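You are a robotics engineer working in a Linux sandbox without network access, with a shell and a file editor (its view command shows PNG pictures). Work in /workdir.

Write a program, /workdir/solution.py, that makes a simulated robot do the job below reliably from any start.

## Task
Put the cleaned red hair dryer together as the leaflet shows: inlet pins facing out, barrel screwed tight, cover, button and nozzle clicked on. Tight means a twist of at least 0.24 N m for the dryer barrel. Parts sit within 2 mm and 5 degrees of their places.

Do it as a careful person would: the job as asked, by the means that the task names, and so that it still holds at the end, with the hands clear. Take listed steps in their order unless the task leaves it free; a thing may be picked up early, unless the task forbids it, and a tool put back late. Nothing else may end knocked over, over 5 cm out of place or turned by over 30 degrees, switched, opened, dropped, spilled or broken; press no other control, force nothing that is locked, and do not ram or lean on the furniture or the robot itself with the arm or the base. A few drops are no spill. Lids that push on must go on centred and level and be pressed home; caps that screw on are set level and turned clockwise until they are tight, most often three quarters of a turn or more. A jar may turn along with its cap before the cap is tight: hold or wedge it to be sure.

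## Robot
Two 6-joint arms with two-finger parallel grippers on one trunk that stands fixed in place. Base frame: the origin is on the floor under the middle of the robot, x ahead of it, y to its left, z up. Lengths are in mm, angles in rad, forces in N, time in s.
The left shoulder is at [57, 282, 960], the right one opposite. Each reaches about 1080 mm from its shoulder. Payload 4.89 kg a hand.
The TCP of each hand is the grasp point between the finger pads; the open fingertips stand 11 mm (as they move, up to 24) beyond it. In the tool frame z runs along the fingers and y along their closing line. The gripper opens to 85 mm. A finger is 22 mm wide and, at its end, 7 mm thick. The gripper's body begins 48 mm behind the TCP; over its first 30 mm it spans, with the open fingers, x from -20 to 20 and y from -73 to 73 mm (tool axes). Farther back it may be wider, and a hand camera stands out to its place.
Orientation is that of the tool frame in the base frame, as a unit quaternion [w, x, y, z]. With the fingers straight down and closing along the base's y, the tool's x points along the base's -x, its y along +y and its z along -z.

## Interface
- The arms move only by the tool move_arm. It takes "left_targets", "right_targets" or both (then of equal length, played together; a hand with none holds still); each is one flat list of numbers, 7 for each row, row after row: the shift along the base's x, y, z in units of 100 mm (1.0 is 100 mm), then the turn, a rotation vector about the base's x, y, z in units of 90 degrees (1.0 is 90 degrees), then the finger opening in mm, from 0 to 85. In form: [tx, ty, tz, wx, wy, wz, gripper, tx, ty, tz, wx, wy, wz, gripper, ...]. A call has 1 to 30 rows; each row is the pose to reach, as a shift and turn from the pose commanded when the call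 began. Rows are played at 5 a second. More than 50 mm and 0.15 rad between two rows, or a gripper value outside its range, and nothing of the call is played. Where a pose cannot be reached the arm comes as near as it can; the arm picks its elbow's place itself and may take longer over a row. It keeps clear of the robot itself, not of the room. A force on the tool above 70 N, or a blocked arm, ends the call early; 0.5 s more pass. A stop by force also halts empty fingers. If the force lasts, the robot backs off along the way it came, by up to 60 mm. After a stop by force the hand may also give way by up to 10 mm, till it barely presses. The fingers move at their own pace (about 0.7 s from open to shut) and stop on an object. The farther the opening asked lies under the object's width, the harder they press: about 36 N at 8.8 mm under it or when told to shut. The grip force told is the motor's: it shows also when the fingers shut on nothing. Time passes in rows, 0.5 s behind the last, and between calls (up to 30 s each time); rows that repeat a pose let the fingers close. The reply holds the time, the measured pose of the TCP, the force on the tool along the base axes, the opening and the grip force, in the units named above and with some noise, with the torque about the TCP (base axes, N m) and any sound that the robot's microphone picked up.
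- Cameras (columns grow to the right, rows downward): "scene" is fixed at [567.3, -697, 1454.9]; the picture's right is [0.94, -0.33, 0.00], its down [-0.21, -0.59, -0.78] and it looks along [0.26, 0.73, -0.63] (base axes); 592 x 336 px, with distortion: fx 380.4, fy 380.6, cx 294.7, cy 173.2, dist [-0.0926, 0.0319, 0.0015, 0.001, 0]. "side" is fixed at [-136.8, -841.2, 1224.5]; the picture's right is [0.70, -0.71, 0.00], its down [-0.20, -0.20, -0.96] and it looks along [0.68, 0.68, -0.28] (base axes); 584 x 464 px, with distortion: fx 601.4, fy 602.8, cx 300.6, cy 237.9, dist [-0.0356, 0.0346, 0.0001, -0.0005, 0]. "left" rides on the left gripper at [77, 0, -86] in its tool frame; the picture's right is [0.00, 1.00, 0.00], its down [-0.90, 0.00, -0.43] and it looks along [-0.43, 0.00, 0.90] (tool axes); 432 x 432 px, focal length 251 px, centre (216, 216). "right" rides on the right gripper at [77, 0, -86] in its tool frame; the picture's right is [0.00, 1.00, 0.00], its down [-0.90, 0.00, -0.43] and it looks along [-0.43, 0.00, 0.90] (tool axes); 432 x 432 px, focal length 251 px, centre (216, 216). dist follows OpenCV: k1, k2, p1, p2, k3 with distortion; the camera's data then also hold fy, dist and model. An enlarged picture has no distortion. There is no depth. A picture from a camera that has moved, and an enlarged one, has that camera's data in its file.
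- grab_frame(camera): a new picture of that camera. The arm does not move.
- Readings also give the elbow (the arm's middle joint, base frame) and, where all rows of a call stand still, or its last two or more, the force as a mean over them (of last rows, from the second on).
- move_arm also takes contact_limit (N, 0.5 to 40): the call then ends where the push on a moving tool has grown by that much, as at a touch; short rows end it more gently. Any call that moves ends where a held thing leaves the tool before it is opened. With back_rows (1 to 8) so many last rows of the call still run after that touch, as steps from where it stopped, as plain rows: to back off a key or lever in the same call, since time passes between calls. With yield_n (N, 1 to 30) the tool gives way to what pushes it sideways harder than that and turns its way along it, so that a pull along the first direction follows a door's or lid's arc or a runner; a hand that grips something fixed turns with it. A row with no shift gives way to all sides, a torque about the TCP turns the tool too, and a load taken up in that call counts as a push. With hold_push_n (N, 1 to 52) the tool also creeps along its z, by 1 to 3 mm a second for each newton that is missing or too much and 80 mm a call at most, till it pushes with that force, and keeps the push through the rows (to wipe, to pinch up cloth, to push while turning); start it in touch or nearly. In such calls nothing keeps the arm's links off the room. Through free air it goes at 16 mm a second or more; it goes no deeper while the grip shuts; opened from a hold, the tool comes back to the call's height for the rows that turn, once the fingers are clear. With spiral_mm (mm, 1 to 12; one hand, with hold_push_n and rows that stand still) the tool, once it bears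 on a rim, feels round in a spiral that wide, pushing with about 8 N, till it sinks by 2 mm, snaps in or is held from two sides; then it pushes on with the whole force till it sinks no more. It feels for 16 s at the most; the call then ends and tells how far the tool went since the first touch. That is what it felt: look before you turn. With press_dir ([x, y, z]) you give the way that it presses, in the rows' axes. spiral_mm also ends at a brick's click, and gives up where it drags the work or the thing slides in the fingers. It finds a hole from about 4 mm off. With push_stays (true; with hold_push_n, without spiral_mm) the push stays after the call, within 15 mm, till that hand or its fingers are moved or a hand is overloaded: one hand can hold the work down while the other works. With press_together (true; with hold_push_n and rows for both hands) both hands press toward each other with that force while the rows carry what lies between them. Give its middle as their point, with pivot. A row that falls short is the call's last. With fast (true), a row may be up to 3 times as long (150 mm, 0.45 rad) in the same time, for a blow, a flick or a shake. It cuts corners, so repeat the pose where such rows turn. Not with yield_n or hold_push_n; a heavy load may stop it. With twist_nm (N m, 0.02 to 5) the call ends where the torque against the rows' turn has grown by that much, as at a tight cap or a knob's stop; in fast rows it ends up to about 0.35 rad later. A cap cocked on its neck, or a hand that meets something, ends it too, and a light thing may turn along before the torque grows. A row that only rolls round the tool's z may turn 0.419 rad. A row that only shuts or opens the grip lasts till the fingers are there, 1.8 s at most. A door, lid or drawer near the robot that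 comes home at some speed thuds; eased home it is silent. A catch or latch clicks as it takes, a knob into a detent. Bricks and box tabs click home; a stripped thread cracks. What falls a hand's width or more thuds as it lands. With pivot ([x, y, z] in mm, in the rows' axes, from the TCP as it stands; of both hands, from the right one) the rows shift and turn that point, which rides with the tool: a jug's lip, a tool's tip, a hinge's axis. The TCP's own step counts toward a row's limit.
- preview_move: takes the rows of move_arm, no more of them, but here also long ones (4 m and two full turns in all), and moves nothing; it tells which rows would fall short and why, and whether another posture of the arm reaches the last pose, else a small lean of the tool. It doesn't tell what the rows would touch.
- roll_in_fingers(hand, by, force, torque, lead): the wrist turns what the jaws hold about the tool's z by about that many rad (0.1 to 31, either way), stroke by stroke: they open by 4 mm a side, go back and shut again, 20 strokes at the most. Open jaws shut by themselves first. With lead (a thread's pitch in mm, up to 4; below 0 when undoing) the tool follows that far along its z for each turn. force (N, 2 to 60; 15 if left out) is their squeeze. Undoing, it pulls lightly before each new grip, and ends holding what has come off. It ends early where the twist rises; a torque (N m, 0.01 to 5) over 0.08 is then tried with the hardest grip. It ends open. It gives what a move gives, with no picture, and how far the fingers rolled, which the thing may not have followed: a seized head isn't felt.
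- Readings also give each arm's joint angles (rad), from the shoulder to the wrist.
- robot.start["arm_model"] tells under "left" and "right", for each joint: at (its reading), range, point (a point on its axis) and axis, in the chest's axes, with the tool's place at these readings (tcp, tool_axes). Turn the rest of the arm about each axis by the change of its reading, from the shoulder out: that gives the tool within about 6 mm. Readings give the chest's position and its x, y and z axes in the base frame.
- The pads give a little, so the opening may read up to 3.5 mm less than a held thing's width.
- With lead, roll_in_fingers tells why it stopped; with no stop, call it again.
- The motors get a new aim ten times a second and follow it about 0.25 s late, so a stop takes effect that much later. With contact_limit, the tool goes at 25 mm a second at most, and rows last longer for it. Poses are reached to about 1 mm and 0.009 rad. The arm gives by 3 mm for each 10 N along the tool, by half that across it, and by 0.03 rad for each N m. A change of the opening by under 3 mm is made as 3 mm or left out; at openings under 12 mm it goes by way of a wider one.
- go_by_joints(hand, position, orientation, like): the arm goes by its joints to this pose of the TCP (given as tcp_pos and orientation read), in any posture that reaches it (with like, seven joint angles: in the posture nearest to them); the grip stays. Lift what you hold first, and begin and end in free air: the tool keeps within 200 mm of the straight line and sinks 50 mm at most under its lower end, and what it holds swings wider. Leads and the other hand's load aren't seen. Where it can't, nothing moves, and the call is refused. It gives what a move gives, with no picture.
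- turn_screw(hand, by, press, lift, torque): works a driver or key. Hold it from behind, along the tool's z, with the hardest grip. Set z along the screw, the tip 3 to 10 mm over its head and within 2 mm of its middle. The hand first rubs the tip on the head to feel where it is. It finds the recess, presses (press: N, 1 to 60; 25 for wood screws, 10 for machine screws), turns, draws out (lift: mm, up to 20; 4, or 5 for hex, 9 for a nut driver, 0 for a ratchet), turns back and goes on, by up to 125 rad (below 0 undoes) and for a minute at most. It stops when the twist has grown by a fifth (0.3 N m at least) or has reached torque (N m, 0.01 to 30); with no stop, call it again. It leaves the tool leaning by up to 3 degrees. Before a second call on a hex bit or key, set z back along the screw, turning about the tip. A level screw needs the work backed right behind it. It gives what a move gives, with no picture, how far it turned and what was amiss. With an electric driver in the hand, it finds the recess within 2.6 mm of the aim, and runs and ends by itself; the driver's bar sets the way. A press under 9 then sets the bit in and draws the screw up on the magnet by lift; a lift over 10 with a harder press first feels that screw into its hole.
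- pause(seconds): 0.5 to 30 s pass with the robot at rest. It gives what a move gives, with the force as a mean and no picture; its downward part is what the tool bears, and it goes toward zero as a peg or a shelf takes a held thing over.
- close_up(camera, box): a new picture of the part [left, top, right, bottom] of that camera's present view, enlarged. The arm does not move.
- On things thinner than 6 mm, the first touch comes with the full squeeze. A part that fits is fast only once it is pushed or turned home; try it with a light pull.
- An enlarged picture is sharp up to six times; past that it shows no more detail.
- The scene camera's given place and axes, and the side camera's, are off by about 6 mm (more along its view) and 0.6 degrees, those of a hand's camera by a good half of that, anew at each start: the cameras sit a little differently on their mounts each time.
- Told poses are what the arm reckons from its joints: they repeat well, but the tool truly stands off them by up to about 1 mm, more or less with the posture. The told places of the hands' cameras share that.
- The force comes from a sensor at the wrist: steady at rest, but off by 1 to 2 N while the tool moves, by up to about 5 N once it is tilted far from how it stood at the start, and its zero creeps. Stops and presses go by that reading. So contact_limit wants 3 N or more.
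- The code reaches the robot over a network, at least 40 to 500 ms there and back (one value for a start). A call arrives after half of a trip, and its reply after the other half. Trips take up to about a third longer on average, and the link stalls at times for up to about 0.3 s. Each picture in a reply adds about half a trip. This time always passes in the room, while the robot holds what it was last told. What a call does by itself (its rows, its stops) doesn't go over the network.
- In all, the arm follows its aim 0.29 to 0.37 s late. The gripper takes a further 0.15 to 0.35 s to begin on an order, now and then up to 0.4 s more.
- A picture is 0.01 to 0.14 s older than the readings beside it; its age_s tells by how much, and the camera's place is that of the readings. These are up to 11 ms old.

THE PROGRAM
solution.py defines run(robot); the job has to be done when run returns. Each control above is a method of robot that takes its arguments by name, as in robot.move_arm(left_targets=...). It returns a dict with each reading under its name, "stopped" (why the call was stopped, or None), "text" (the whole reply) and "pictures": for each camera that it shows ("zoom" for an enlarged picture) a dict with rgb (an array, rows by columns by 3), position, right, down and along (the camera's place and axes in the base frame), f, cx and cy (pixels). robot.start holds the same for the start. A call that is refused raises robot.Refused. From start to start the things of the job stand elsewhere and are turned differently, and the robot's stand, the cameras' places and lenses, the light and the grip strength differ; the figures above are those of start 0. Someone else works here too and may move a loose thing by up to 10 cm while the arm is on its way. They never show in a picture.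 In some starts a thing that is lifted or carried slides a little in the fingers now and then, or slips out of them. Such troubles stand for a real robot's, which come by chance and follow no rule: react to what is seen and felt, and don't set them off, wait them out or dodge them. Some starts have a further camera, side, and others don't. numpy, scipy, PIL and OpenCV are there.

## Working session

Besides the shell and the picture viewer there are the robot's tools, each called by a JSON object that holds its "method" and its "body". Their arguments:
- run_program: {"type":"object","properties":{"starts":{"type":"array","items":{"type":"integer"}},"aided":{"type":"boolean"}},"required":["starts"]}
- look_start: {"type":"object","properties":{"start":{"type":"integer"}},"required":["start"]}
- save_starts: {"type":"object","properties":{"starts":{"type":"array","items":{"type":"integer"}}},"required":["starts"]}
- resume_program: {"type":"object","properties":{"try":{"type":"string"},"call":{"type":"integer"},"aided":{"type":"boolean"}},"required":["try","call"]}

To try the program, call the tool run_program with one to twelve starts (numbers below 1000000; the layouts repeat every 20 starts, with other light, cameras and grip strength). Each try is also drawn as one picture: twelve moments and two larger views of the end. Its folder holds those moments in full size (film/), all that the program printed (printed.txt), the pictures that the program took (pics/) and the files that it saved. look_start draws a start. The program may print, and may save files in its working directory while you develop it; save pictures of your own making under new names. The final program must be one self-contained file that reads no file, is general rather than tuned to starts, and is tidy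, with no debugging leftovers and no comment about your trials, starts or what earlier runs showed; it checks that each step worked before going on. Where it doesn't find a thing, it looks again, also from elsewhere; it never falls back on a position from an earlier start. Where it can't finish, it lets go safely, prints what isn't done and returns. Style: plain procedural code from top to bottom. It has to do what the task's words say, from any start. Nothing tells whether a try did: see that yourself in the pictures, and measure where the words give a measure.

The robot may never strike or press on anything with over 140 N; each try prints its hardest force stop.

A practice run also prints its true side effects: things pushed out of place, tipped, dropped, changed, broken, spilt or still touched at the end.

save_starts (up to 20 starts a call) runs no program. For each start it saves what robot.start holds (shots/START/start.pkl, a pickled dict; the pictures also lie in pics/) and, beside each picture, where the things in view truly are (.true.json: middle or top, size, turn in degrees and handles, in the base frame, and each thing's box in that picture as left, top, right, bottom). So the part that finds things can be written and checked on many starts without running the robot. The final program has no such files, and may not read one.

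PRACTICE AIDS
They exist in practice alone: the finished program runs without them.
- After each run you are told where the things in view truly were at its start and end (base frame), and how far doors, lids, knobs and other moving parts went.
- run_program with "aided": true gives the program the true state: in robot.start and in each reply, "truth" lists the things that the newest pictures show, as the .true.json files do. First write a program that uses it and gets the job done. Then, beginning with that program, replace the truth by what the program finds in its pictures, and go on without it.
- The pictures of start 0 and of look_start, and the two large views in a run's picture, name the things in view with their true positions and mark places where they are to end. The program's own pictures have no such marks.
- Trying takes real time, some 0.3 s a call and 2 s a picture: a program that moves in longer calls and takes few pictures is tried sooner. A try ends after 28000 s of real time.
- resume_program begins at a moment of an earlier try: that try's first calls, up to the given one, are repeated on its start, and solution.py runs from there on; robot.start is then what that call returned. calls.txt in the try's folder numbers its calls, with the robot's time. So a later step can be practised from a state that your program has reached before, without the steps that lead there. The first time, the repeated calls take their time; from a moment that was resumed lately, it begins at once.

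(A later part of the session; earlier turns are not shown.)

```bash
cd /workdir && cat src/55_search.py src/60_motion.py src/70_plan.py
```

```text
# ---------------------------------------------------------------- searching pictures for things

# log(red / green) and log(blue / green), each with how far it may be off, and the lightness against the surroundings
COLOURS = dict(red=(0.76, 0.25, -0.32, 0.22, -3, 3), green=(-0.47, 0.2, -0.44, 0.2, -3, 3),
               blue=(-0.33, 0.22, 0.27, 0.25, -3, 3), yellow=(0.23, 0.18, -1.02, 0.35, -3, 3),
               black=(0.06, 0.16, -0.14, 0.25, -3, -0.6), grey=(0.06, 0.14, -0.14, 0.2, -0.9, -0.1),
               tan=(0.16, 0.13, -0.29, 0.16, -1.0, -0.35), white=(0.03, 0.11, -0.07, 0.13, 0.05, 3),
               paper=(0.02, 0.15, -0.07, 0.15, -0.3, 3))
DIRECTIONS, MARGIN, TILE, TILE_STEP = 8, 100, 48, 3


def layer_pixels(view, points):
    """Where the points lie in a view's layers, which have half its size and a margin."""
    return pixels(view, points) / 2 + MARGIN


def colour_layers(view, pixel):
    """For each colour, how well each pixel goes with it; pixel is the size of one on the table."""
    logs, scale = np.log(cv2.GaussianBlur(np.float32(view["rgb"]), (0, 0), 1.0)[::2, ::2] + 8), min(1.0, pixel / 2.5)
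    grey = cv2.resize(view["rgb"].mean(2).astype(np.uint8), None, fx=scale, fy=scale, interpolation=cv2.INTER_AREA)
    light = logs.mean(2) - np.log(cv2.resize(cv2.medianBlur(grey, 71), logs.shape[1::-1]).astype(np.float32) + 8)
    u, v = logs[..., 0] - logs[..., 1], logs[..., 2] - logs[..., 1]
    return {name: np.exp(-0.5 * (((u - u0) / du) ** 2 + ((v - v0) / dv) ** 2) ** 2
                         - 0.5 * ((light - np.clip(light, dark, bright)) / 0.2) ** 2)
            for name, (u0, du, v0, dv, dark, bright) in COLOURS.items()}


def cloth_mask(yellow, pixel):
    """The pixels of yellow patches too large to be a part."""
    mask = cv2.morphologyEx((yellow > 0.3).astype(np.uint8), cv2.MORPH_CLOSE, disc(9 / pixel))
    _, labels, stats, _ = cv2.connectedComponentsWithStats(cv2.morphologyEx(mask, cv2.MORPH_OPEN, disc(6 / pixel)))
    return ((labels > 0) & (stats[labels, cv2.CC_STAT_AREA] > (60 / pixel) ** 2)).astype(np.uint8)


def unexplained(view, known):
    """The pixels that show neither the gripper, nor the cloth, nor any of the known (model, pose) pairs."""
    mask = 1 - view["cloth"]
    for model, pose in list(view["screens"]) + list(known):
        corners = apply(pose, model["faces"])
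        corners = corners[apply(inv(view["eye"]), corners)[..., 2].min(1) > 15]
        for triangle in (pixels(view, corners) / 2).astype(np.int32):
            cv2.fillConvexPoly(mask, triangle, 0)
    return cv2.erode(mask, np.ones((3, 3), np.uint8))


def evidence(view, known):
    """Layers that tell for each pixel: is an edge of each direction near, has it each colour, is it unexplained."""
    if "layers" not in view:
        pixel = (view["eye"][2, 3] - ROOM["table"]) / max(0.5, -view["eye"][2, 2]) / view["f"]
        near = disc(CELL * max(1, 2.2 / pixel))
        edges = []
        for a in np.arange(DIRECTIONS) * np.pi / DIRECTIONS:
            slopes = (cv2.addWeighted(view["gx"], np.cos(b), view["gy"], np.sin(b), 0, dtype=cv2.CV_32F)
                      for b in (a, a + np.pi / 2))
            along, across = (np.sqrt(np.einsum("ijk,ijk->ij", slope, slope)) for slope in slopes)
            clean = np.maximum(0, across - 1.5 * along - 1.5 * view["grain"])
            edges.append(cv2.GaussianBlur(cv2.dilate(clean / (clean + 300), near), (0, 0), 1.0)[::2, ::2].copy())
        colours = colour_layers(view, pixel)
        view["cloth"] = cloth_mask(colours["yellow"], 2 * pixel)
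        view["layers"] = (255 * np.array(edges + list(colours.values()) + [np.ones_like(edges[0])])).astype(np.uint8)
    view["unexplained"] = unexplained(view, known)
    return np.pad(view["layers"] * view["unexplained"], ((0, 0), (MARGIN, MARGIN), (MARGIN, MARGIN)))


@lru_cache(None)
def aspect(name, direction):
    """An even choice of what shows of a model from a direction: edge points, their tangents, skin points, colours."""
    model, eye = MODELS[name], unit(direction) * 2000
    edge = outline(model, np.eye(4), eye)
    length = np.cumsum(model["length"][edge] * np.linalg.norm(np.cross(model["tangents"][edge], unit(eye)), axis=1))
    edge = edge[np.searchsorted(length, (np.arange(64) + 0.5) / 64 * length[-1])]
    facing = np.maximum(0, model["skin_normals"] @ unit(eye))
    skin = np.random.default_rng(0).choice(len(facing), 200, p=facing / facing.sum())
    skin = np.resize(skin[~hidden(model, eye, model["skin"][skin] + 0.3 * model["skin_normals"][skin])], 20)
    colours = [list(COLOURS).index(colour) for colour in model["skin_colours"][skin]]
    return np.concatenate([model["points"][edge], model["skin"][skin]]), model["tangents"][edge], colours


def tile_scores(name, poses, offsets, views, layers):
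    """How well the model goes with the pictures in each of the poses, shifted by each of the offsets."""
    sums = np.zeros((4, len(poses), len(offsets)), np.float32)
    middle = apply(poses[0], MODELS[name]["corners"].mean(0))
    for view, stack in zip(views, layers):
        if not in_picture(view, pixels(view, middle), -25):
            continue
        toward = np.round(3.5 * unit(view["eye"][:3, 3] - middle) @ poses[:, :3, :3]).astype(int)
        points, tangents, colours = (np.array(a) for a in zip(*[aspect(name, tuple(d)) for d in toward]))
        turned = poses[:, :3, :3].transpose(0, 2, 1)
        points = points @ turned + poses[:, None, :3, 3]
        uv = layer_pixels(view, points)
        run = layer_pixels(view, points[:, :64] + tangents @ turned) - uv[:, :64]
        direction = np.round(np.arctan2(run[..., 1], run[..., 0]) * DIRECTIONS / np.pi).astype(int) % DIRECTIONS
        plane, row = stack[0].size, stack.shape[2]
        at = np.clip(uv, 0, row - 1).astype(int) @ (1, row)
        steps = np.round(layer_pixels(view, middle + offsets) - layer_pixels(view, middle)).astype(int) @ (1, row)
        lookups = (at[:, :64] + plane * direction, at[:, :64:4] + plane * (len(stack) - 1),
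                   at[:, 64:] + plane * (DIRECTIONS + colours), at[:, 64::2] + plane * (len(stack) - 1))
        for total, index in zip(sums, lookups):
            for k in range(0, len(poses), 100):
                values = stack.take(index[k:k + 100, :, None] + steps, mode="clip")
                total[k:k + 100] += values.sum(1, np.uint16) / (255 * index.shape[1])
    return sums[0] / (sums[1] + 0.5) * np.minimum(1, sums[2] / (sums[3] + 0.1))


@lru_cache(None)
def resting_turns(name):
    """The model in all its ways of resting and at close headings, centred over the origin with its foot at zero."""
    model, poses = MODELS[name], []
    for rest in PARTS[name]["rests"] if name in PARTS else [np.eye(4)]:
        corners = apply(rest, model["corners"])
        middle = (corners.min(0) + corners.max(0)) / 2
        span = PARTS[name]["repeat"] if name in PARTS and abs(rest[2, 2]) > 0.99 else 360
        count = int(np.radians(span) * max(20, np.linalg.norm((corners - middle)[:, :2], axis=1).max()) / 7) + 1
        poses += [turn(Z, k * span / count) @ shift(-middle[0], -middle[1], -corners[:, 2].min()) @ rest
                  for k in range(count)]
    return np.array(poses)


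def tile_poses(name, spot):
    """The poses that a thing may have near a spot: on the table, on the board, or leaning on the board's edge."""
    turns, on_table = resting_turns(name), shift(spot[0], spot[1], ROOM["table"])
    if name == "housing":
        return shift(z=BOARD_THICKNESS) @ on_table @ turns
    if name == "leaflet":
        return on_table @ turns[turns[:, :3, 0] @ WHERE["board"][:3, 1] > 0.9]
    beyond = board_distance(spot)
    heights = [0] * int(beyond.max() > -TILE / 2) + [BOARD_THICKNESS] * int(beyond.max() < TILE / 2)
    poses = [shift(z=height) @ on_table @ turns for height in heights]
    for k in (0, 1):
        if -TILE * 0.7 < beyond[k] < TILE * 1.2 and beyond[1 - k] < TILE:
            outward = WHERE["board"][:3, k] * np.sign(apply(inv(WHERE["board"]), spot)[k] - BOARD_MIDDLE[k])
            upright = turns[turns[:, 2, 2] > 0.99]
            poses += [shift(z=7) @ on_table @ turn(np.cross(Z, outward), lean) @ upright for lean in (12, 23)]
    return np.concatenate(poses)


def likely_spots(name, views, layers):
    """The middles of those tiles of the table where the pictures show edges and the thing's main colour."""
    model = MODELS[name]
    colour = max(COLOURS, key=lambda c: np.sum(model["skin_colours"] == c))
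    spots = grid_points()[::int(TILE / CELL), ::int(TILE / CELL)].reshape(-1, 3) + (ROOM["table"] + 20) * Z
    found, seen = np.zeros((2, len(spots)))
    for view, stack in zip(views, layers):
        uv = pixels(view, spots)
        size = TILE * view["f"] / np.linalg.norm(spots - view["eye"][:3, 3], axis=1) / 2
        edges = stack[:DIRECTIONS].max(0) > 110
        sums = cv2.integral((edges & (stack[DIRECTIONS + list(COLOURS).index(colour)] > 110)).astype(np.uint8))
        (u0, v0), (u1, v1) = (np.clip(layer_pixels(view, spots).T + sign * 0.75 * size, 0, len(edges)).astype(int)
                              for sign in (-1, 1))
        found += in_picture(view, uv, -20) * (sums[v1, u1] - sums[v0, u1] - sums[v1, u0] + sums[v0, u0]) / size ** 2
        seen += in_picture(view, uv, 10)
    return spots[found > 0.02 * np.maximum(seen, 1)]


def colour_match(name, pose, views, others):
    """The share of the model's visible skin that has its colour in the pictures, and is not taken by other things."""
    matches = [0.0]
    for view in views:
        toward = np.round(3.5 * unit(apply(inv(pose), view["eye"][:3, 3]))).astype(int)
        points, _, colours = aspect(name, tuple(toward))
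        points = apply(pose, points[64:])
        shows = ~screened(view, points, others)
        u, v = pixels(view, points[shows]).astype(int).T // 2
        matches += list(view["layers"][DIRECTIONS + np.array(colours)[shows], v, u] * (0.3 + 0.7 * view["unexplained"][v, u]))
    return np.mean(matches) / 255


def in_place(without=()):
    """The (model, pose) pairs of the things whose places are known."""
    return [(MODELS[name], pose) for name, pose in WHERE.items() if name not in without]


def screens_of(name, pose):
    """Those other things that are near enough to hide some of the named one."""
    middle = middle_of(name, pose)
    return [(model, at) for model, at in in_place([name])
            if np.linalg.norm((apply(at, model["corners"]) - middle)[:, :2], axis=1).min() < 110]


def rated(name, pose, views, width=0.9):
    """A score from 0 to 1 for a pose: do edges and colours go with the pictures, and does it rest on the ground?"""
    model, others = MODELS[name], screens_of(name, pose)
    score = agreement(model, pose, views, others, width) * colour_match(name, pose, views, others) ** 0.5
    if name in PARTS and not over_housing(middle_of(name, pose)):
        score /= 1 + (off_ground(model, pose) / 8) ** 4
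    return score * (1 if pose[2, 2] > 0.8 else 0.9 if pose[2, 2] > -0.7 else 0.7)


def search(name, views, around=None, reach=60.0, avoid=(), tries=10):
    """The likeliest pose of a thing in the pictures, and its score; within reach of a point, off the places to avoid."""
    model, layers = MODELS[name], [evidence(view, in_place([name])) for view in views]
    steps = np.arange(TILE_STEP - TILE, TILE, 2 * TILE_STEP) / 2
    offsets = np.array([(x, y, 0) for x in steps for y in steps])
    taken = np.abs(relief([name])[0] - ROOM["table"]) > 45 if "board" in WHERE else np.zeros(GRID_SIZE, bool)
    hits = []
    for spot in likely_spots(name, views, layers):
        free = ~taken[cells(spot + offsets)]
        for place in avoid:
            free &= np.linalg.norm((spot + offsets - place)[:, :2], axis=1) > 15
        if free.any() and (around is None or np.linalg.norm((spot - around)[:2]) < reach):
            poses = tile_poses(name, spot)
            scores = tile_scores(name, poses, offsets, views, layers) * free
            ways = np.round(poses[:, 2, :3] / 1.5) @ (1, 3, 9)
            for way in np.unique(ways):
                hits += [(scores[k].max(), way, shift(*offsets[scores[k].argmax()]) @ poses[k])
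                         for k in np.argsort(-scores.max(1) * (ways == way))[:2]]
    best, tried = (None, 0.0), []
    for score, way, pose in sorted(hits, key=lambda hit: -hit[0] * (1.15 if hit[1] == 9 else 1)):
        middle = apply(pose, model["corners"].mean(0))
        if len(tried) == tries or score < 0.8 * best[1]:
            break
        if sum(w == way and np.linalg.norm(middle - m) < 20 for w, m in tried) < (3 if way == 9 else 2):
            tried.append((way, middle))
            near = [view for view in views if in_picture(view, pixels(view, middle), -10)]
            pose = fit(model, pose, near, screens_of(name, pose), (2.5, 1.6, 1.1, 0.8), (0.02, 0.02, 8, 3, 3, 0.02))
            best = max(best, (pose, rated(name, pose, near)), key=lambda option: option[1])
    return best


def cloth_heights(views):
    """The heights of what the pictures show as a large yellow heap, for each cell of the table."""
    points = grid_points()[::3, ::3]
    heights = np.zeros(points.shape[:2], np.float32)
    for height in range(0, 150, 10):
        shown, seen = np.zeros((2, *heights.shape))
        for view in views:
            uv = pixels(view, points + (ROOM["table"] + height) * Z)
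            shown += sample(view["cloth"], uv / 2) * in_picture(view, uv)
            seen += in_picture(view, uv)
        heights[(shown > 0) & (shown == seen)] = ROOM["table"] + height + 10
    return cv2.dilate(cv2.resize(heights, GRID_SIZE[::-1], interpolation=cv2.INTER_NEAREST), disc(6))


def map_room(views):
    """Measures the board and the leaflet, and notes the heights of all that must be left alone."""
    WHERE.pop("sheet", None)
    board, housing = MODELS["board"], in_place(["board"])
    WHERE["board"] = placed(levelled(fit(board, WHERE["housing"], views, housing, (3, 3, 2, 1.2, 0.7), FLAT)),
                            WHERE["housing"][:3, 3])
    for view in views:  # from so far off, each picture is a little out of line with the others
        view["eye"] = WHERE["board"] @ inv(fit(board, WHERE["board"], [view], housing, (3, 2, 1), FLAT)) @ view["eye"]
    points = grid_points()
    ROOM["fixed"] = ground(points).astype(np.float32)
    behind_board = apply(WHERE["board"], (*BOARD_MIDDLE + (0, BOARD_HALF[1] + 100), 0))
    sheet, score = search("leaflet", views, behind_board, 200)
    if score < 0.2:
        raise Trouble("the leaflet is not seen")
    WHERE["sheet"] = sheet
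    along, across, _ = (apply(inv(WHERE["board"]), points) - (*BOARD_MIDDLE, 0)).transpose(2, 0, 1)
    ROOM["fixed"] = np.maximum(ROOM["fixed"], cloth_heights(views))
    ROOM["fixed"][along < -BOARD_HALF[0] - TO_WALL] = 2000
    ROOM["fixed"][across < -BOARD_HALF[1] - TO_TABLE_EDGE] -= 50

# ---------------------------------------------------------------- moving and looking

LINK = dict(robot=None, reading={}, heard=[])
< truncated lines 259-358 >
...52, 432), (60, 245, 195, 380), (237, 245, 372, 380))
    views = [dict(photograph(hand, box), eye=CAMERA, screens=[]) for box in boxes]
    rough = [fit(pads, shift(*offset), views[:1], widths=(4, 3, 2, 1.2, 0.6), stiff=(0.02,) * 3 + (30,) * 3)
             for offset in ((0, 0, 0), (4, 0, 0), (-4, 0, 0), (0, 4, 0), (0, -4, 0))]
    pose = max(rough, key=lambda p: agreement(pads, p, views[:1]))
    pose = fit(pads, pose, views, widths=(0.8, 0.5, 0.3, 0.25, 0.2))
    if agreement(pads, pose, views, width=0.25) < 0.45:
        raise Trouble(f"the {hand} camera does not make out the fingers")
    EYE[hand] = inv(pose) @ CAMERA


def picture_of(hand, points, border=10.0):
    """A picture that just takes in the points and a border round them."""
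    q = apply(inv(tool_pose(hand) @ EYE[hand]), points)
    depth = np.maximum(q[:, 2:], 20)
    uv = 216 + 251 * q[:, :2] / depth
    size = int(np.clip(np.ptp(uv, axis=0).max() + 2 * border * 251 / depth.mean(), 72, 432))
    corner = np.clip((uv.min(0) + uv.max(0) - size) / 2, 0, 432 - size).astype(int)
    return photograph(hand, [*corner, *(corner + size)])


def in_sight(eye, points, heights):
    """The share of the points that nothing in the height map hides from the eye."""
    rays = points[:, None] + np.arange(8, 200, 3.0)[:, None] * unit(eye - points)[:, None]
    return np.mean(np.all(rays[..., 2] > heights[cells(rays)], axis=1))


def viewpoint(hand, points, seen_from=(), without=(), facing=None, slant=40.0):
    """A tool pose whose camera sees the points well, from another side than the rays seen_from, and its ray; or None."""
    maps, clear = over_loose_parts(relief()), relief(without)[0]
    middle = (points.min(0) + points.max(0)) / 2
    spread = np.linalg.norm(points - middle, axis=1).max()
    probes = points[::max(1, len(points) // 24)]
    options = []
    for yaw, pitch, row, distance in product(range(-150, 180, 20), (10, -5, -20, -35), (120, 195), range(200, 401, 40)):
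        tool = turn(Z, yaw) @ turn(Y, pitch) @ DOWN
        ray = unit((tool @ CAMERA)[:3, :3] @ (0, (row - 216) / 251, 1))
        tool = placed(tool, middle - distance * ray - apply(tool, CAMERA[:3, 3]))
        if spread / distance > (0.42 if row < 150 else 0.27) or not posture(hand, tool):
            continue
        apart = min([angle(ray, d) for d in seen_from] + [50])
        cost = (distance / 120 + abs(angle(ray, -Z) - slant) / 25 + (50 - apart) / 10
                + np.linalg.norm(rotvec_between(AIM[hand], tool)) * 0.25
                + (0 if facing is None else angle(-ray, facing) / 12))
        options.append((cost, tool, ray))
    best = None
    for cost, tool, ray in sorted(options, key=lambda o: o[0]):
        if best and cost > best[0]:
            break
        if clearance(hand, tool, 85, maps, height=17) >= 20:
            cost += 6 * (1 - in_sight(apply(tool, CAMERA[:3, 3]), probes, clear))
            if best is None or cost < best[0]:
                best = cost, tool, ray
    return best and best[1:]


def overview(hand, tool):
    """A sharp picture of all that the camera sees in front of the fingers from this pose, joined from four."""
    travel(hand, tool, 85)
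    parts = [[photograph(hand, (left, top, left + 144, top + 144)) for left in (72, 216)] for top in (0, 144)]
    first, rgb = parts[0][0], np.vstack([np.hstack([view["rgb"] for view in row]) for row in parts])
    view = make_view(dict(rgb=rgb, f=first["f"], cx=first["centre"][0], cy=first["centre"][1]), first["eye"])
    seam = slice(len(rgb) // 2 - 3, len(rgb) // 2 + 3)  # each quarter has an exposure of its own
    view["gx"][:, seam] = view["gy"][seam] = 0
    return dict(view, screens=first["screens"])


def over_table(y):
    return placed(turn(Y, -8) @ DOWN, (725, y, ROOM["table"] + 395))


# ---------------------------------------------------------------- choosing grasps

def room_for_hand(name, grasp, width):
    """Whether the part leaves room for the hand when that holds it in this pose (given in the part's frame)."""
    points = apply(inv(grasp), MODELS[name]["skin"])
    across, beyond = np.abs(points[:, 0]), points[:, 2] - tip_length(width)
    alongside = (across < 12) & (beyond < 1) & (across + beyond < 9.6)
    boxes = gripper_boxes(width)[2:, :, None]
    inside = np.all((points > boxes[:, 0] + 0.5) & (points < boxes[:, 1] - 0.5), axis=2)
    return not inside.any() and np.all(np.abs(points[alongside, 1]) < width / 2 + 0.8)


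@lru_cache(None)
def grasps(name):
    """All ways to hold the part: the tool's pose in its frame, the width, how poor the hold is, if it can be fitted."""
    is_round, found = PARTS[name]["folds"] == 0, []
    for order, p in enumerate(PARTS[name]["pinches"]):
        swings = range(0, 181 if is_round else 360, 10)
        ways = [(0, d, k, True) for k, d in enumerate(p["fitting"])]
        ways += [(swing, d, k, False) for swing in swings for k, d in enumerate(p["depths"])]
        for swing, depth, rank, fitting in ways:
            along = apply(turn(p["axis"], swing), -Z if p["axis"][2] == 0 else X)
            pose = shift(*p["anchor"] + (depth - tip_length(p["width"])) * along)
            pose[:3, :3] = np.stack([np.cross(p["axis"], along), p["axis"], along], 1)
            if fitting or room_for_hand(name, pose, p["width"]):
                found += [dict(pose=turn(Z, yaw) @ pose @ turn(Z, flip), width=p["width"], fitting=fitting,
                               reach=tip_length(p["width"]) - depth, cost=0.6 * rank + 0.3 * min(order, 2))
                          for yaw in range(0, 360 if is_round else 1, 10) for flip in (0, 180)[:2 - (is_round and not swing)]]
    return found


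def strain(hand, tool):
    """A small cost for poses near the ends of the arm's reach or its wrist's roll; None if out of reach."""
    arm = posture(hand, tool)
    return arm and abs(arm["roll"]) / 250 + max(0, arm["span"] - 770) / 40


def best_opening(hand, tool, width, maps):
    """The opening that leaves most room on the way in to a grasp, and that room; 0 if there is none."""
    best = 0, 0
    if clearance(hand, tool, width, maps):
        for gap in (7, 4.5, 2.5):
            opening = min(85, width + 2 * gap)
            if gap > best[1]:
                room = min(clearance(hand, tool @ shift(z=-back), opening, maps) for back in (0, 12, 25, 40))
                best = max(best, (opening, min(room, gap)), key=lambda option: option[1])
    return best


def seat_poses(name):
    """The part's equal poses in its seat, centred on the part that takes it."""
    base, seat = PARTS[name]["base"], WHERE["housing"] @ PARTS[name]["seat"]
    if base in PARTS:
        seat[:2, 3] = (WHERE[base] @ inv(PARTS[base]["seat"]) @ PARTS[name]["seat"])[:2, 3]
    return [seat @ turn(Z, yaw) for yaw in np.arange(0, 360, 360 / (PARTS[name]["folds"] or 24))]


def nearest_seat(name, pose):
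    return min(seat_poses(name), key=lambda seat: np.linalg.norm(rotvec_between(seat, pose)))


def rise_over_seat(name):
    """How far the part has to be over its seat to be clear of what is already assembled."""
    seat = seat_poses(name)[0]
    points = skin_of(name, seat)[::4]
    heights = relief(loose_parts())[2]
    under = np.concatenate([seat[:3, 3] + share * (points - seat[:3, 3]) for share in (1, 0.5, 0.1)])
    return max(0.0, float(heights[cells(under)].max() - points[:, 2].min()))


def guided_height(name):
    """The height over its seat below which the part is guided from the sides."""
    return max(PARTS[name]["snug"] + 1.5, rise_over_seat(name) - 2)


def in_seat(name):
    """Whether the part stands straight in its seat, or only needs pushing down."""
    off = inv(nearest_seat(name, WHERE[name])) @ WHERE[name]
    return (np.hypot(off[0, 3], off[1, 3]) < 3 and off[2, 3] < guided_height(name) + 1 and angle(off[:3, 2], Z) < 8
            and angle(off[:3, 0], X) < 12)


def choose_seat(hand, name, held, width, rise, maps):
    """Of the part's equal seats, the one that the hand gets it into best: (cost, turn about its axis), or None."""
    options = []
    for k, seat in enumerate(seat_poses(name)):
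        tool = shift(z=PARTS[name]["drop"]) @ seat @ inv(held)
        costs = [strain(hand, shift(z=up) @ tool) for up in (0, rise + 20)]
        if None not in costs:
            side_on = abs(tool[:3, 0] @ WHERE["housing"][:3, 0]) * (PARTS[name]["folds"] == 0)
            options.append((max(costs) + 0.3 * side_on, k, tool))
    return next(((cost, k) for cost, k, tool in sorted(options, key=lambda o: o[0])
                 if clearance(hand, tool, width + 10, maps) >= 4), None)


def plan_fitting(name, without=()):
    """The best hand, grasp and opening to take the part in and put it straight into its seat; None if none will do."""
    maps, loose_maps = relief([name, *without]), relief([name, *without, *ASSEMBLED])
    rise, seating, best = rise_over_seat(name), {}, None
    for grasp, hand in product([g for g in grasps(name) if g["fitting"]], HANDS):
        tool = WHERE[name] @ grasp["pose"]
        effort = strain(hand, tool)
        if effort is None or angle(tool[:3, 2], -Z) > 60:
            continue
        key = hand, (grasp["pose"][2, 3] if PARTS[name]["folds"] == 0 else id(grasp))
        if key not in seating:
            seating[key] = choose_seat(hand, name, inv(grasp["pose"]), grasp["width"], rise, loose_maps)
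        if seating[key] is None or (best and grasp["cost"] + effort + seating[key][0] > best["cost"]):
            continue
        opening, room = best_opening(hand, tool, grasp["width"], maps)
        cost = grasp["cost"] + effort + seating[key][0] + 7 / max(room, 1e-3) - 1
        if room and (best is None or cost < best["cost"]):
            best = dict(cost=cost, name=name, hand=hand, grasp=grasp, approach=grasp["pose"], opening=opening, rest=None)
    return best


def free_spots(hand, without):
    """Level, free places within easy reach of this hand and of the left one, which reaches all seats; best first."""
    points, heights = grid_points()[::2, ::2], relief(without)[0][::2, ::2]
    floor = ground(points)
    uneven = cv2.morphologyEx(floor.astype(np.float32), cv2.MORPH_GRADIENT, np.ones((3, 3))) > 1
    level, free = (cv2.distanceTransform(mask.astype(np.uint8), cv2.DIST_L2, 3) * 2 * CELL
                   for mask in (~uneven, np.abs(heights - floor) < 1))
    merit = np.minimum(free, 100) - np.linalg.norm((points - WHERE["housing"][:3, 3])[..., :2], axis=2) / 12
    for arm in (hand, "left"):
        reach = np.linalg.norm((points - shoulder(arm))[..., :2], axis=2)
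        merit -= 2 * np.maximum(0, reach - 850) + np.maximum(0, 620 - reach)
    merit[(level < 42) | (free < 45)] = -np.inf
    spots = []
    while len(spots) < 5 and merit.max() > -np.inf:
        at = np.unravel_index(merit.argmax(), merit.shape)
        spots.append(points[at] + floor[at] * Z)
        merit[np.linalg.norm(points - points[at], axis=2) < 60] = -np.inf
    return spots


def choose_spot(hand, name, held, width, rest, spots, maps, spare):
    """A pose in which the hand can stand the part down as it should rest, with some height to spare; or None."""
    middle = apply(rest, MODELS[name]["corners"].mean(0))
    for spot in spots:
        poses = [settled(MODELS[name], shift(*spot) @ turn(Z, yaw) @ shift(*-middle) @ rest) for yaw in range(0, 360, 20)]
        options = [(strain(hand, pose @ inv(held)), k) for k, pose in enumerate(poses)]
        for _, k in sorted((effort + 0.5 * poses[k][0, 2], k) for effort, k in options if effort is not None):
            tool = shift(z=1 - spare) @ poses[k] @ inv(held)
            away = [tool, tool @ shift(z=-40), shift(z=50) @ tool]
            if clearance(hand, tool, width, maps) and min(clearance(hand, t, width + 14, maps) for t in away) >= 7:
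                return poses[k]
    return None


def rests_from(name, grasp):
    """The ways the part may be stood down from this grasp, each with a cost: upright, nearer to that, or as it lies."""
    up = WHERE[name][2, :3]
    tilt, options = angle(up, Z), [(0, np.eye(4))]
    for stop, sign in product(PARTS[name]["stops"], (1, -1)):
        rest = turn(grasp["pose"][:3, 1], sign * stop)
        if stop < tilt - 40 and angle(rest[:3, 2], Z) > 10:
            options.append((4 + stop / 12, rest))
    return options + [(16, align(up, Z))] * int(tilt > 45)


def plan_standing(name, without=()):
    """The best way to take the part and stand it down on a free spot, upright or nearer to that; None if none."""
    maps, spots = relief([name, *without]), {hand: free_spots(hand, [name, *without]) for hand in HANDS}
    options, places, best = [], {}, None
    for grasp, skew in product(grasps(name), (0, 6, -6) if PARTS[name]["folds"] else (0,)):
        approach = grasp["pose"] @ about(grasp["reach"] * Z, turn(X, skew)) if skew else grasp["pose"]
        tool = WHERE[name] @ approach
        if tool[2, 2] < -0.4 and abs(tool[2, 1]) < 0.5:
            for cost, rest in rests_from(name, grasp):
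                leans = np.degrees(np.arccos(np.clip([-tool[2, 2], -(rest @ grasp["pose"])[2, 2]], -1, 1)))
                if leans[1] < 78:
                    cost += grasp["cost"] + leans @ leans / 1500 + 3 * abs(tool[2, 1]) + abs(skew) / 4
                    options.append((cost, grasp, approach, rest))
    for (cost, grasp, approach, rest), hand in product(sorted(options, key=lambda o: o[0]), HANDS):
        tool = WHERE[name] @ approach
        effort = strain(hand, tool)
        if effort is None or (best and cost + effort > best["cost"]):
            continue
        opening, room = best_opening(hand, tool, grasp["width"], maps)
        cost += effort + 7 / max(room, 1e-3) - 1
        if room and (best is None or cost < best["cost"]):
            key = hand, *(rest @ grasp["pose"])[2].round(2), grasp["width"], rest[2, 2]
            if key not in places:
                places[key] = choose_spot(hand, name, inv(grasp["pose"]), grasp["width"], rest, spots[hand], maps, 0.7)
            if places[key] is not None:
                best = dict(cost=cost, name=name, hand=hand, grasp=grasp, approach=approach, opening=opening, rest=rest)
    return best


def plan_next(name, may_fit):
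    """The next move toward fitting the part: fitting it, standing it up, or clearing away a part that is in the way."""
    middles = {n: middle_of(n) for n in loose_parts()}
    places = middles.pop(name), seat_poses(name)[0][:3, 3]
    distance = {n: min(np.linalg.norm((middle - place)[:2]) for place in places) for n, middle in middles.items()}
    neighbours = sorted((n for n in distance if distance[n] < 150), key=distance.get)
    for planner in (plan_fitting, plan_standing) if may_fit else (plan_standing,):
        plan = planner(name)
        for count in range(1, len(neighbours) + 1):
            if plan is None and planner(name, neighbours[:count]):
                plan = plan_standing(neighbours[count - 1])
        if plan:
            return plan
    return None
```

```bash
cd /workdir && sed -n 1,112p src/60_motion.py
```

```text
# ---------------------------------------------------------------- moving and looking

LINK = dict(robot=None, reading={}, heard=[])
AIM = {}  # the pose that each hand was last told to take
OPENING = {}  # the opening that each hand was last told to have


class Trouble(Exception):
    """A step did not go as planned; the caller looks again and tries anew."""


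def act(control, **arguments):
    robot = LINK["robot"]
    try:
        reply = getattr(robot, control)(**arguments)
    except robot.Refused as refusal:
        raise Trouble(f"{control} was refused: {refusal}") from refusal
    LINK["reading"].update(reply)
    LINK["heard"].append(str(reply.get("heard")))
    return reply


def reading(hand, what):
    return np.array(LINK["reading"][f"{hand}_{what}"], float)


def tool_pose(hand):
    pose = shift(*reading(hand, "tcp_pos"))
    pose[:3, :3] = Rotation.from_quat(np.roll(reading(hand, "orientation"), -1)).as_matrix()
    return pose


def play(hand, poses, opening=None, **options):
    """Plays up to 30 poses as one call, and keeps track of where the hand is aimed."""
    start = AIM[hand]
    opening = OPENING[hand] = OPENING[hand] if opening is None else float(np.clip(opening, 0, 85))
    rows = [[*(pose[:3, 3] - start[:3, 3]) / 100, *rotvec_between(start, pose) / (np.pi / 2), opening] for pose in poses]
    reply = act("move_arm", **{f"{hand}_targets": [float(v) for row in rows for v in row]}, **options)
    now = tool_pose(hand)
    strayed = (np.linalg.norm(now[:3, 3] - poses[-1][:3, 3]) > 2.5
               or np.linalg.norm(rotvec_between(now, poses[-1])) > 0.02)
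    if reply["stopped"] or "hold_push_n" in options:
        AIM[hand] = now
    elif np.linalg.norm(reading(hand, "ft_force")) > 7:  # the arm gives way, but keeps its aim
        AIM[hand] = poses[-1]
    else:
        AIM[hand] = now if strayed else between(poses[-1], now, 0.25)
    return reply


def follow(hand, poses, opening=None, **options):
    """Plays any number of poses through free air."""
    for k in range(0, len(poses), 28):
        reply = play(hand, poses[k:k + 28], opening, **options)
        if reply["stopped"]:
            raise Trouble(f"the {hand} arm was stopped: {reply['stopped']}")
    if np.linalg.norm(tool_pose(hand)[:3, 3] - poses[-1][:3, 3]) > 8:
        raise Trouble(f"the {hand} arm fell short of its goal")


def line(start, end, step):
    count = int(np.clip(np.linalg.norm(end[:3, 3] - start[:3, 3]) / step + 1, 1, 28))
    count = max(count, int(np.linalg.norm(rotvec_between(start, end)) / 0.1) + 1)
    return [between(start, end, k / count) for k in range(1, count + 1)]


def set_fingers(hand, opening):
    return play(hand, [AIM[hand]] * 3, opening)


def parked(hand):
    return placed(turn(Y, -15) @ DOWN, (500, 300 * side(hand), 1080))


def travel(hand, goal, opening=None, without=()):
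    """Takes the hand and what it holds to the goal, clear of everything but the named parts."""
    other = HANDS[1 - HANDS.index(hand)]
    if np.linalg.norm(AIM[other][:3, 3] - parked(other)[:3, 3]) > 30 and not np.allclose(goal, parked(hand)):
        travel(other, parked(other))
    width = max(float(reading(hand, "width")), 0 if opening is None else opening)
    maps = relief(without)
    way = find_way(hand, AIM[hand], goal, width, maps, HELD.get(hand))
    if way is None:
        raise Trouble(f"the {hand} arm has no clear way")
    if not way[1] or clearance(hand, goal, width, over_loose_parts(maps), HELD.get(hand), 10):
        follow(hand, way[0] + way[1], opening)
    else:
        follow(hand, way[0], opening)
        follow(hand, way[1], contact_limit=10)


def photograph(hand, box):
    """An enlarged picture of a box of the hand camera's view, with the fingers noted as hiding part of it."""
    picture = act("close_up", camera=hand, box=[int(v) for v in box])["pictures"]["zoom"]
    view = make_view(picture, tool_pose(hand) @ EYE[hand])
    view["screens"] = [(gripper_shape(round(float(reading(hand, "width")))), tool_pose(hand))]
    return view


def calibrate(hand):
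    """Measures how the hand's camera sits, from how it sees the open fingers."""
    pads, EYE[hand] = open_pads_shape(), CAMERA
    boxes = ((80, 170, 352, 432), (60, 245, 195, 380), (237, 245, 372, 380))
    views = [dict(photograph(hand, box), eye=CAMERA, screens=[]) for box in boxes]
    rough = [fit(pads, shift(*offset), views[:1], widths=(4, 3, 2, 1.2, 0.6), stiff=(0.02,) * 3 + (30,) * 3)
             for offset in ((0, 0, 0), (4, 0, 0), (-4, 0, 0), (0, 4, 0), (0, -4, 0))]
    pose = max(rough, key=lambda p: agreement(pads, p, views[:1]))
    pose = fit(pads, pose, views, widths=(0.8, 0.5, 0.3, 0.25, 0.2))
    if agreement(pads, pose, views, width=0.25) < 0.45:
        raise Trouble(f"the {hand} camera does not make out the fingers")
    EYE[hand] = inv(pose) @ CAMERA
```

```bash
cd /workdir && cat src/75_look.py src/90_main.py
```

```text
# ---------------------------------------------------------------- finding the housing and the parts

SEARCH_ORDER = ("dryer barrel", "handle cover", "lint filter", "fan switch", "heat switch", "dryer nozzle", "dryer motor",
                "heater coil", "heat sleeve", "front grille", "hair guard", "fan wheel", "cord inlet", "cool button")
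MEASURED = set()  # the things whose poses come from close pictures
REFUTED = {name: [] for name in PARTS}  # places where a part seemed to be from afar, but not from close by


def close_view(name, rays, facing=None):
    """A picture of a thing from another side than the rays so far; its ray is added to them."""
    points = skin_of(name)
    hands = HANDS if middle_of(name)[1] > 0 else HANDS[::-1]
    for hand in hands:
        found = viewpoint(hand, points, rays, [name], facing)
        if found:
            travel(hand, found[0], 85)
            rays.append(found[1])
            return picture_of(hand, points, 22)
    raise Trouble(f"no camera gets a view of the {name}")


def move_assembly(change):
    for name in ASSEMBLED:
        WHERE[name] = change @ WHERE[name]


def measure_housing():
    """Measures the housing from two sides; gives whether it is about where it was noted."""
    rays = []
    views = [close_view("housing", rays) for _ in range(2)]
    others = screens_of("housing", WHERE["housing"])
    pose = levelled(fit(MODELS["housing"], WHERE["housing"], views, others, stiff=LEVEL))
    if agreement(MODELS["housing"], pose, views, others) < 0.35:
        return False
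    move_assembly(pose @ inv(WHERE["housing"]))
    return True


def find_housing():
    """Searches for the housing from above, unless it still stands where it was noted, and measures it."""
    if "housing" in WHERE and measure_housing():
        return
    for hand, y in (("left", 100), ("left", 250), ("right", -50), ("right", -200)):
        pose, score = search("housing", [overview(hand, over_table(y))])
        if score > 0.2:
            move_assembly(levelled(pose) @ inv(WHERE.setdefault("housing", levelled(pose))))
            if measure_housing():
                return
    raise Trouble("the housing is not seen")


def survey(attempt):
    """Pictures of the whole work area from above; each attempt takes them from other places."""
    aside = shift(*((0, 0), (-60, -60), (35, -30))[attempt % 3])
    rows = [("left", y) for y in (-20, 140, 300)] + [("right", y) for y in (-180, -340, -500)]
    return [overview(hand, aside @ over_table(WHERE["housing"][1, 3] + y)) for hand, y in rows]


def find_parts(views):
    """Checks the loose parts' noted places in the pictures, and searches for all parts that are not there."""
    for name in loose_parts():
        for view in views:
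            evidence(view, in_place([name]))
        pose = fit(MODELS[name], WHERE[name], views, screens_of(name, WHERE[name]), (1.2, 0.8), (3,) * 6)
        if rated(name, pose, views) < 0.3 and not over_housing(middle_of(name)):
            forget(name)
    for name in SEARCH_ORDER:
        if name not in WHERE:
            pose, score = search(name, views, avoid=REFUTED[name])
            if score > 0.22:
                WHERE[name] = pose


def forget(name):
    WHERE.pop(name, None)
    MEASURED.discard(name)


def best_pose(name, views):
    """The pose near the noted one that goes best with close pictures, and how well it does."""
    model, others = MODELS[name], screens_of(name, WHERE[name])
    found, _ = search(name, views, middle_of(name), 55, tries=6)

    def best_fit(starts, widths):
        poses = [fit(model, start, views, others, widths) for start in starts if start is not None]
        return max(poses, key=lambda pose: rated(name, pose, views, widths[-1]))

    pose = best_fit([WHERE[name], found], (3, 1.6, 0.8))
    for _ in range(3):
        before, pose = pose, best_fit([pose @ alike for alike in PARTS[name]["alike"]], (1.0, 0.6, 0.4))
        if np.abs(apply(pose, model["corners"]) - apply(before, model["corners"])).max() < 1:
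            break
    if angle(pose[:3, 2], Z) < 10:
        level = fit(model, about(middle_of(name, pose), align(pose[:3, 2], Z)) @ pose, views, others, (1, 0.6, 0.4), LEVEL)
        if agreement(model, level, views, others) > 0.95 * agreement(model, pose, views, others):
            pose = levelled(level)
    return pose, agreement(model, pose, views, others)


def sign_normal(name, pose):
    return pose[:3, :3] @ PARTS[name]["sign"][0]["normals"][0, 0]


def sign_strength(name, pose, views):
    """The contrast across the rim of the part's sign where this pose has it; None if no picture looks at that face."""
    sign, normal, heights = PARTS[name]["sign"][0], sign_normal(name, pose), relief([name])[0]
    points, across = apply(pose, sign["points"]), np.cross(sign["tangents"] @ pose[:3, :3].T, normal)
    contrasts = []
    for view in views:
        ray = view["eye"][:3, 3] - points[0]
        if unit(ray) @ normal > 0.4 and in_sight(view["eye"][:3, 3], points, heights) > 0.9 and not screened(view, points).any():
            grey = np.log(cv2.GaussianBlur(view["rgb"].mean(2, np.float32), (0, 0), 0.25 * view["f"] / np.linalg.norm(ray)) + 8)
            profile = sample(grey, pixels(view, np.array([points + d * across for d in (-1.8, -0.6, 0.6, 1.8)])))
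            contrasts.append(float(np.mean(np.abs(np.dot((0.5, -1.5, 1.5, -0.5), profile)))))  # a step, not a slope
    return max(contrasts, default=None)


def right_way_round(name, pose, views):
    """The pose that has the part's sign on the right face; and, if that is still open, the side to look from next."""
    poses = [pose @ way for way in PARTS[name]["sign"][1]]
    shown = [sign_strength(name, way, views) for way in poses]
    strongest, likeliest = max(((s or 0.0, way) for s, way in zip(shown, poses)), key=lambda option: option[0])
    unseen = sorted((way for s, way in zip(shown, poses) if s is None), key=lambda way: -sign_normal(name, way)[2])
    if strongest > PARTS[name]["sign"][2] or not unseen:
        return likeliest, None
    facing = sign_normal(name, unseen[0])
    return unseen[0], (facing if facing[2] > -0.6 else None)


def inspect(name):
    """Measures a loose part from two sides or more. Gives the pictures, and whether it is known which way round it is."""
    rays, facing = [], None
    views = [close_view(name, rays)]
    while len(views) < 5:
        views.append(close_view(name, rays, facing))
        pose, sure = best_pose(name, views)
        if sure < (0.25 if len(views) == 2 else 0.3):
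            if name not in MEASURED:
                REFUTED[name] = REFUTED[name][-1:] + [middle_of(name)]
            forget(name)
            raise Trouble(f"the {name} is not where it was")
        if PARTS[name]["sign"]:
            pose, facing = right_way_round(name, pose, views)
        if name == "cord inlet" and pose[2, 2] < -0.1:  # its top and its bottom are the same
            pose = pose @ about(13 * Z, turn(X, 180))
        WHERE[name] = pose
        if facing is None and (sure > 0.45 or len(views) > 2):
            break
    MEASURED.add(name)
    return views, facing is None


# ---------------------------------------------------------------- the job

def get_bearings(attempt):
    """Calibrates the hands' cameras, and finds the housing, the parts and what stands round them."""
    for name in loose_parts():
        forget(name)
    for hand in HANDS:
        travel(hand, shift(-40 * (attempt % 3)) @ over_table(250 * side(hand)), 85)
        calibrate(hand)
    find_housing()
    ROOM["table"] = WHERE["housing"][2, 3] - BOARD_THICKNESS
    views = survey(attempt)
    map_room(views)
    find_parts(views)
    MEASURED.add("housing")


def look_round(attempt, troubled):
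    """Surveys the table anew after a trouble, and from place after place while a part is missing."""
    if "housing" not in MEASURED:
        get_bearings(attempt)
    elif troubled:
        find_parts(survey(attempt))
    for more in (1, 2):
        if any(name not in WHERE for name in PARTS):
            find_parts(survey(attempt + more))


def neighbours_of(name, gap):
    points = skin_of(name)[::20, :2]
    return [other for other in loose_parts() if other != name
            and np.linalg.norm(points[:, None] - skin_of(other)[::20, :2], axis=2).min() < gap]


def advance(name):
    """Makes the next move toward fitting the part."""
    if name not in WHERE:
        raise Trouble(f"the {name} is not to be seen")
    for other in neighbours_of(name, 30):
        if other not in MEASURED:
            inspect(other)
    views, way_known = inspect(name)
    if way_known and in_seat(name):
        if finish(reach_over(name), name):
            return
        if PARTS[name]["joint"] == "click":  # a pull at it could lift the whole dryer
            raise Trouble(f"the {name} does not click home")
    plan = plan_next(name, way_known)
    if plan and plan["name"] != name:
        views, _ = inspect(plan["name"])
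        plan = plan_standing(plan["name"])
    if plan is None:
        raise Trouble(f"the fingers have no way to take the {name}")
    take(plan, views)
    if plan["rest"] is None:
        fit_in(plan["hand"])
    else:
        stand_down(plan["hand"], plan["rest"])


def assemble(name):
    """Works on the part till it is in, looking round anew after each trouble; gives whether it is in."""
    troubled = False
    for attempt in range(12):
        try:
            for hand in HANDS if troubled else ():
                empty_hand(hand)
            look_round(attempt, troubled)
            troubled = False
            advance(name)
        except Trouble as trouble:
            print(trouble)
            troubled = True
        if name in ASSEMBLED:
            return True
    return False


def run(robot):
    LINK.update(robot=robot, reading=dict(robot.start))
    for hand in HANDS:
        AIM[hand], OPENING[hand] = tool_pose(hand), 85.0
        play(hand, line(AIM[hand], parked(hand), 25))
    for name in PARTS:
        if not assemble(name):
            break
    for hand in HANDS:
        try:
            empty_hand(hand)
            travel(hand, parked(hand), 85)
        except Trouble as trouble:
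            print(trouble)
    left_over = [name for name in PARTS if name not in ASSEMBLED]
    print("Not done: " + ", ".join(left_over) if left_over else "The hair dryer is put together.")
```

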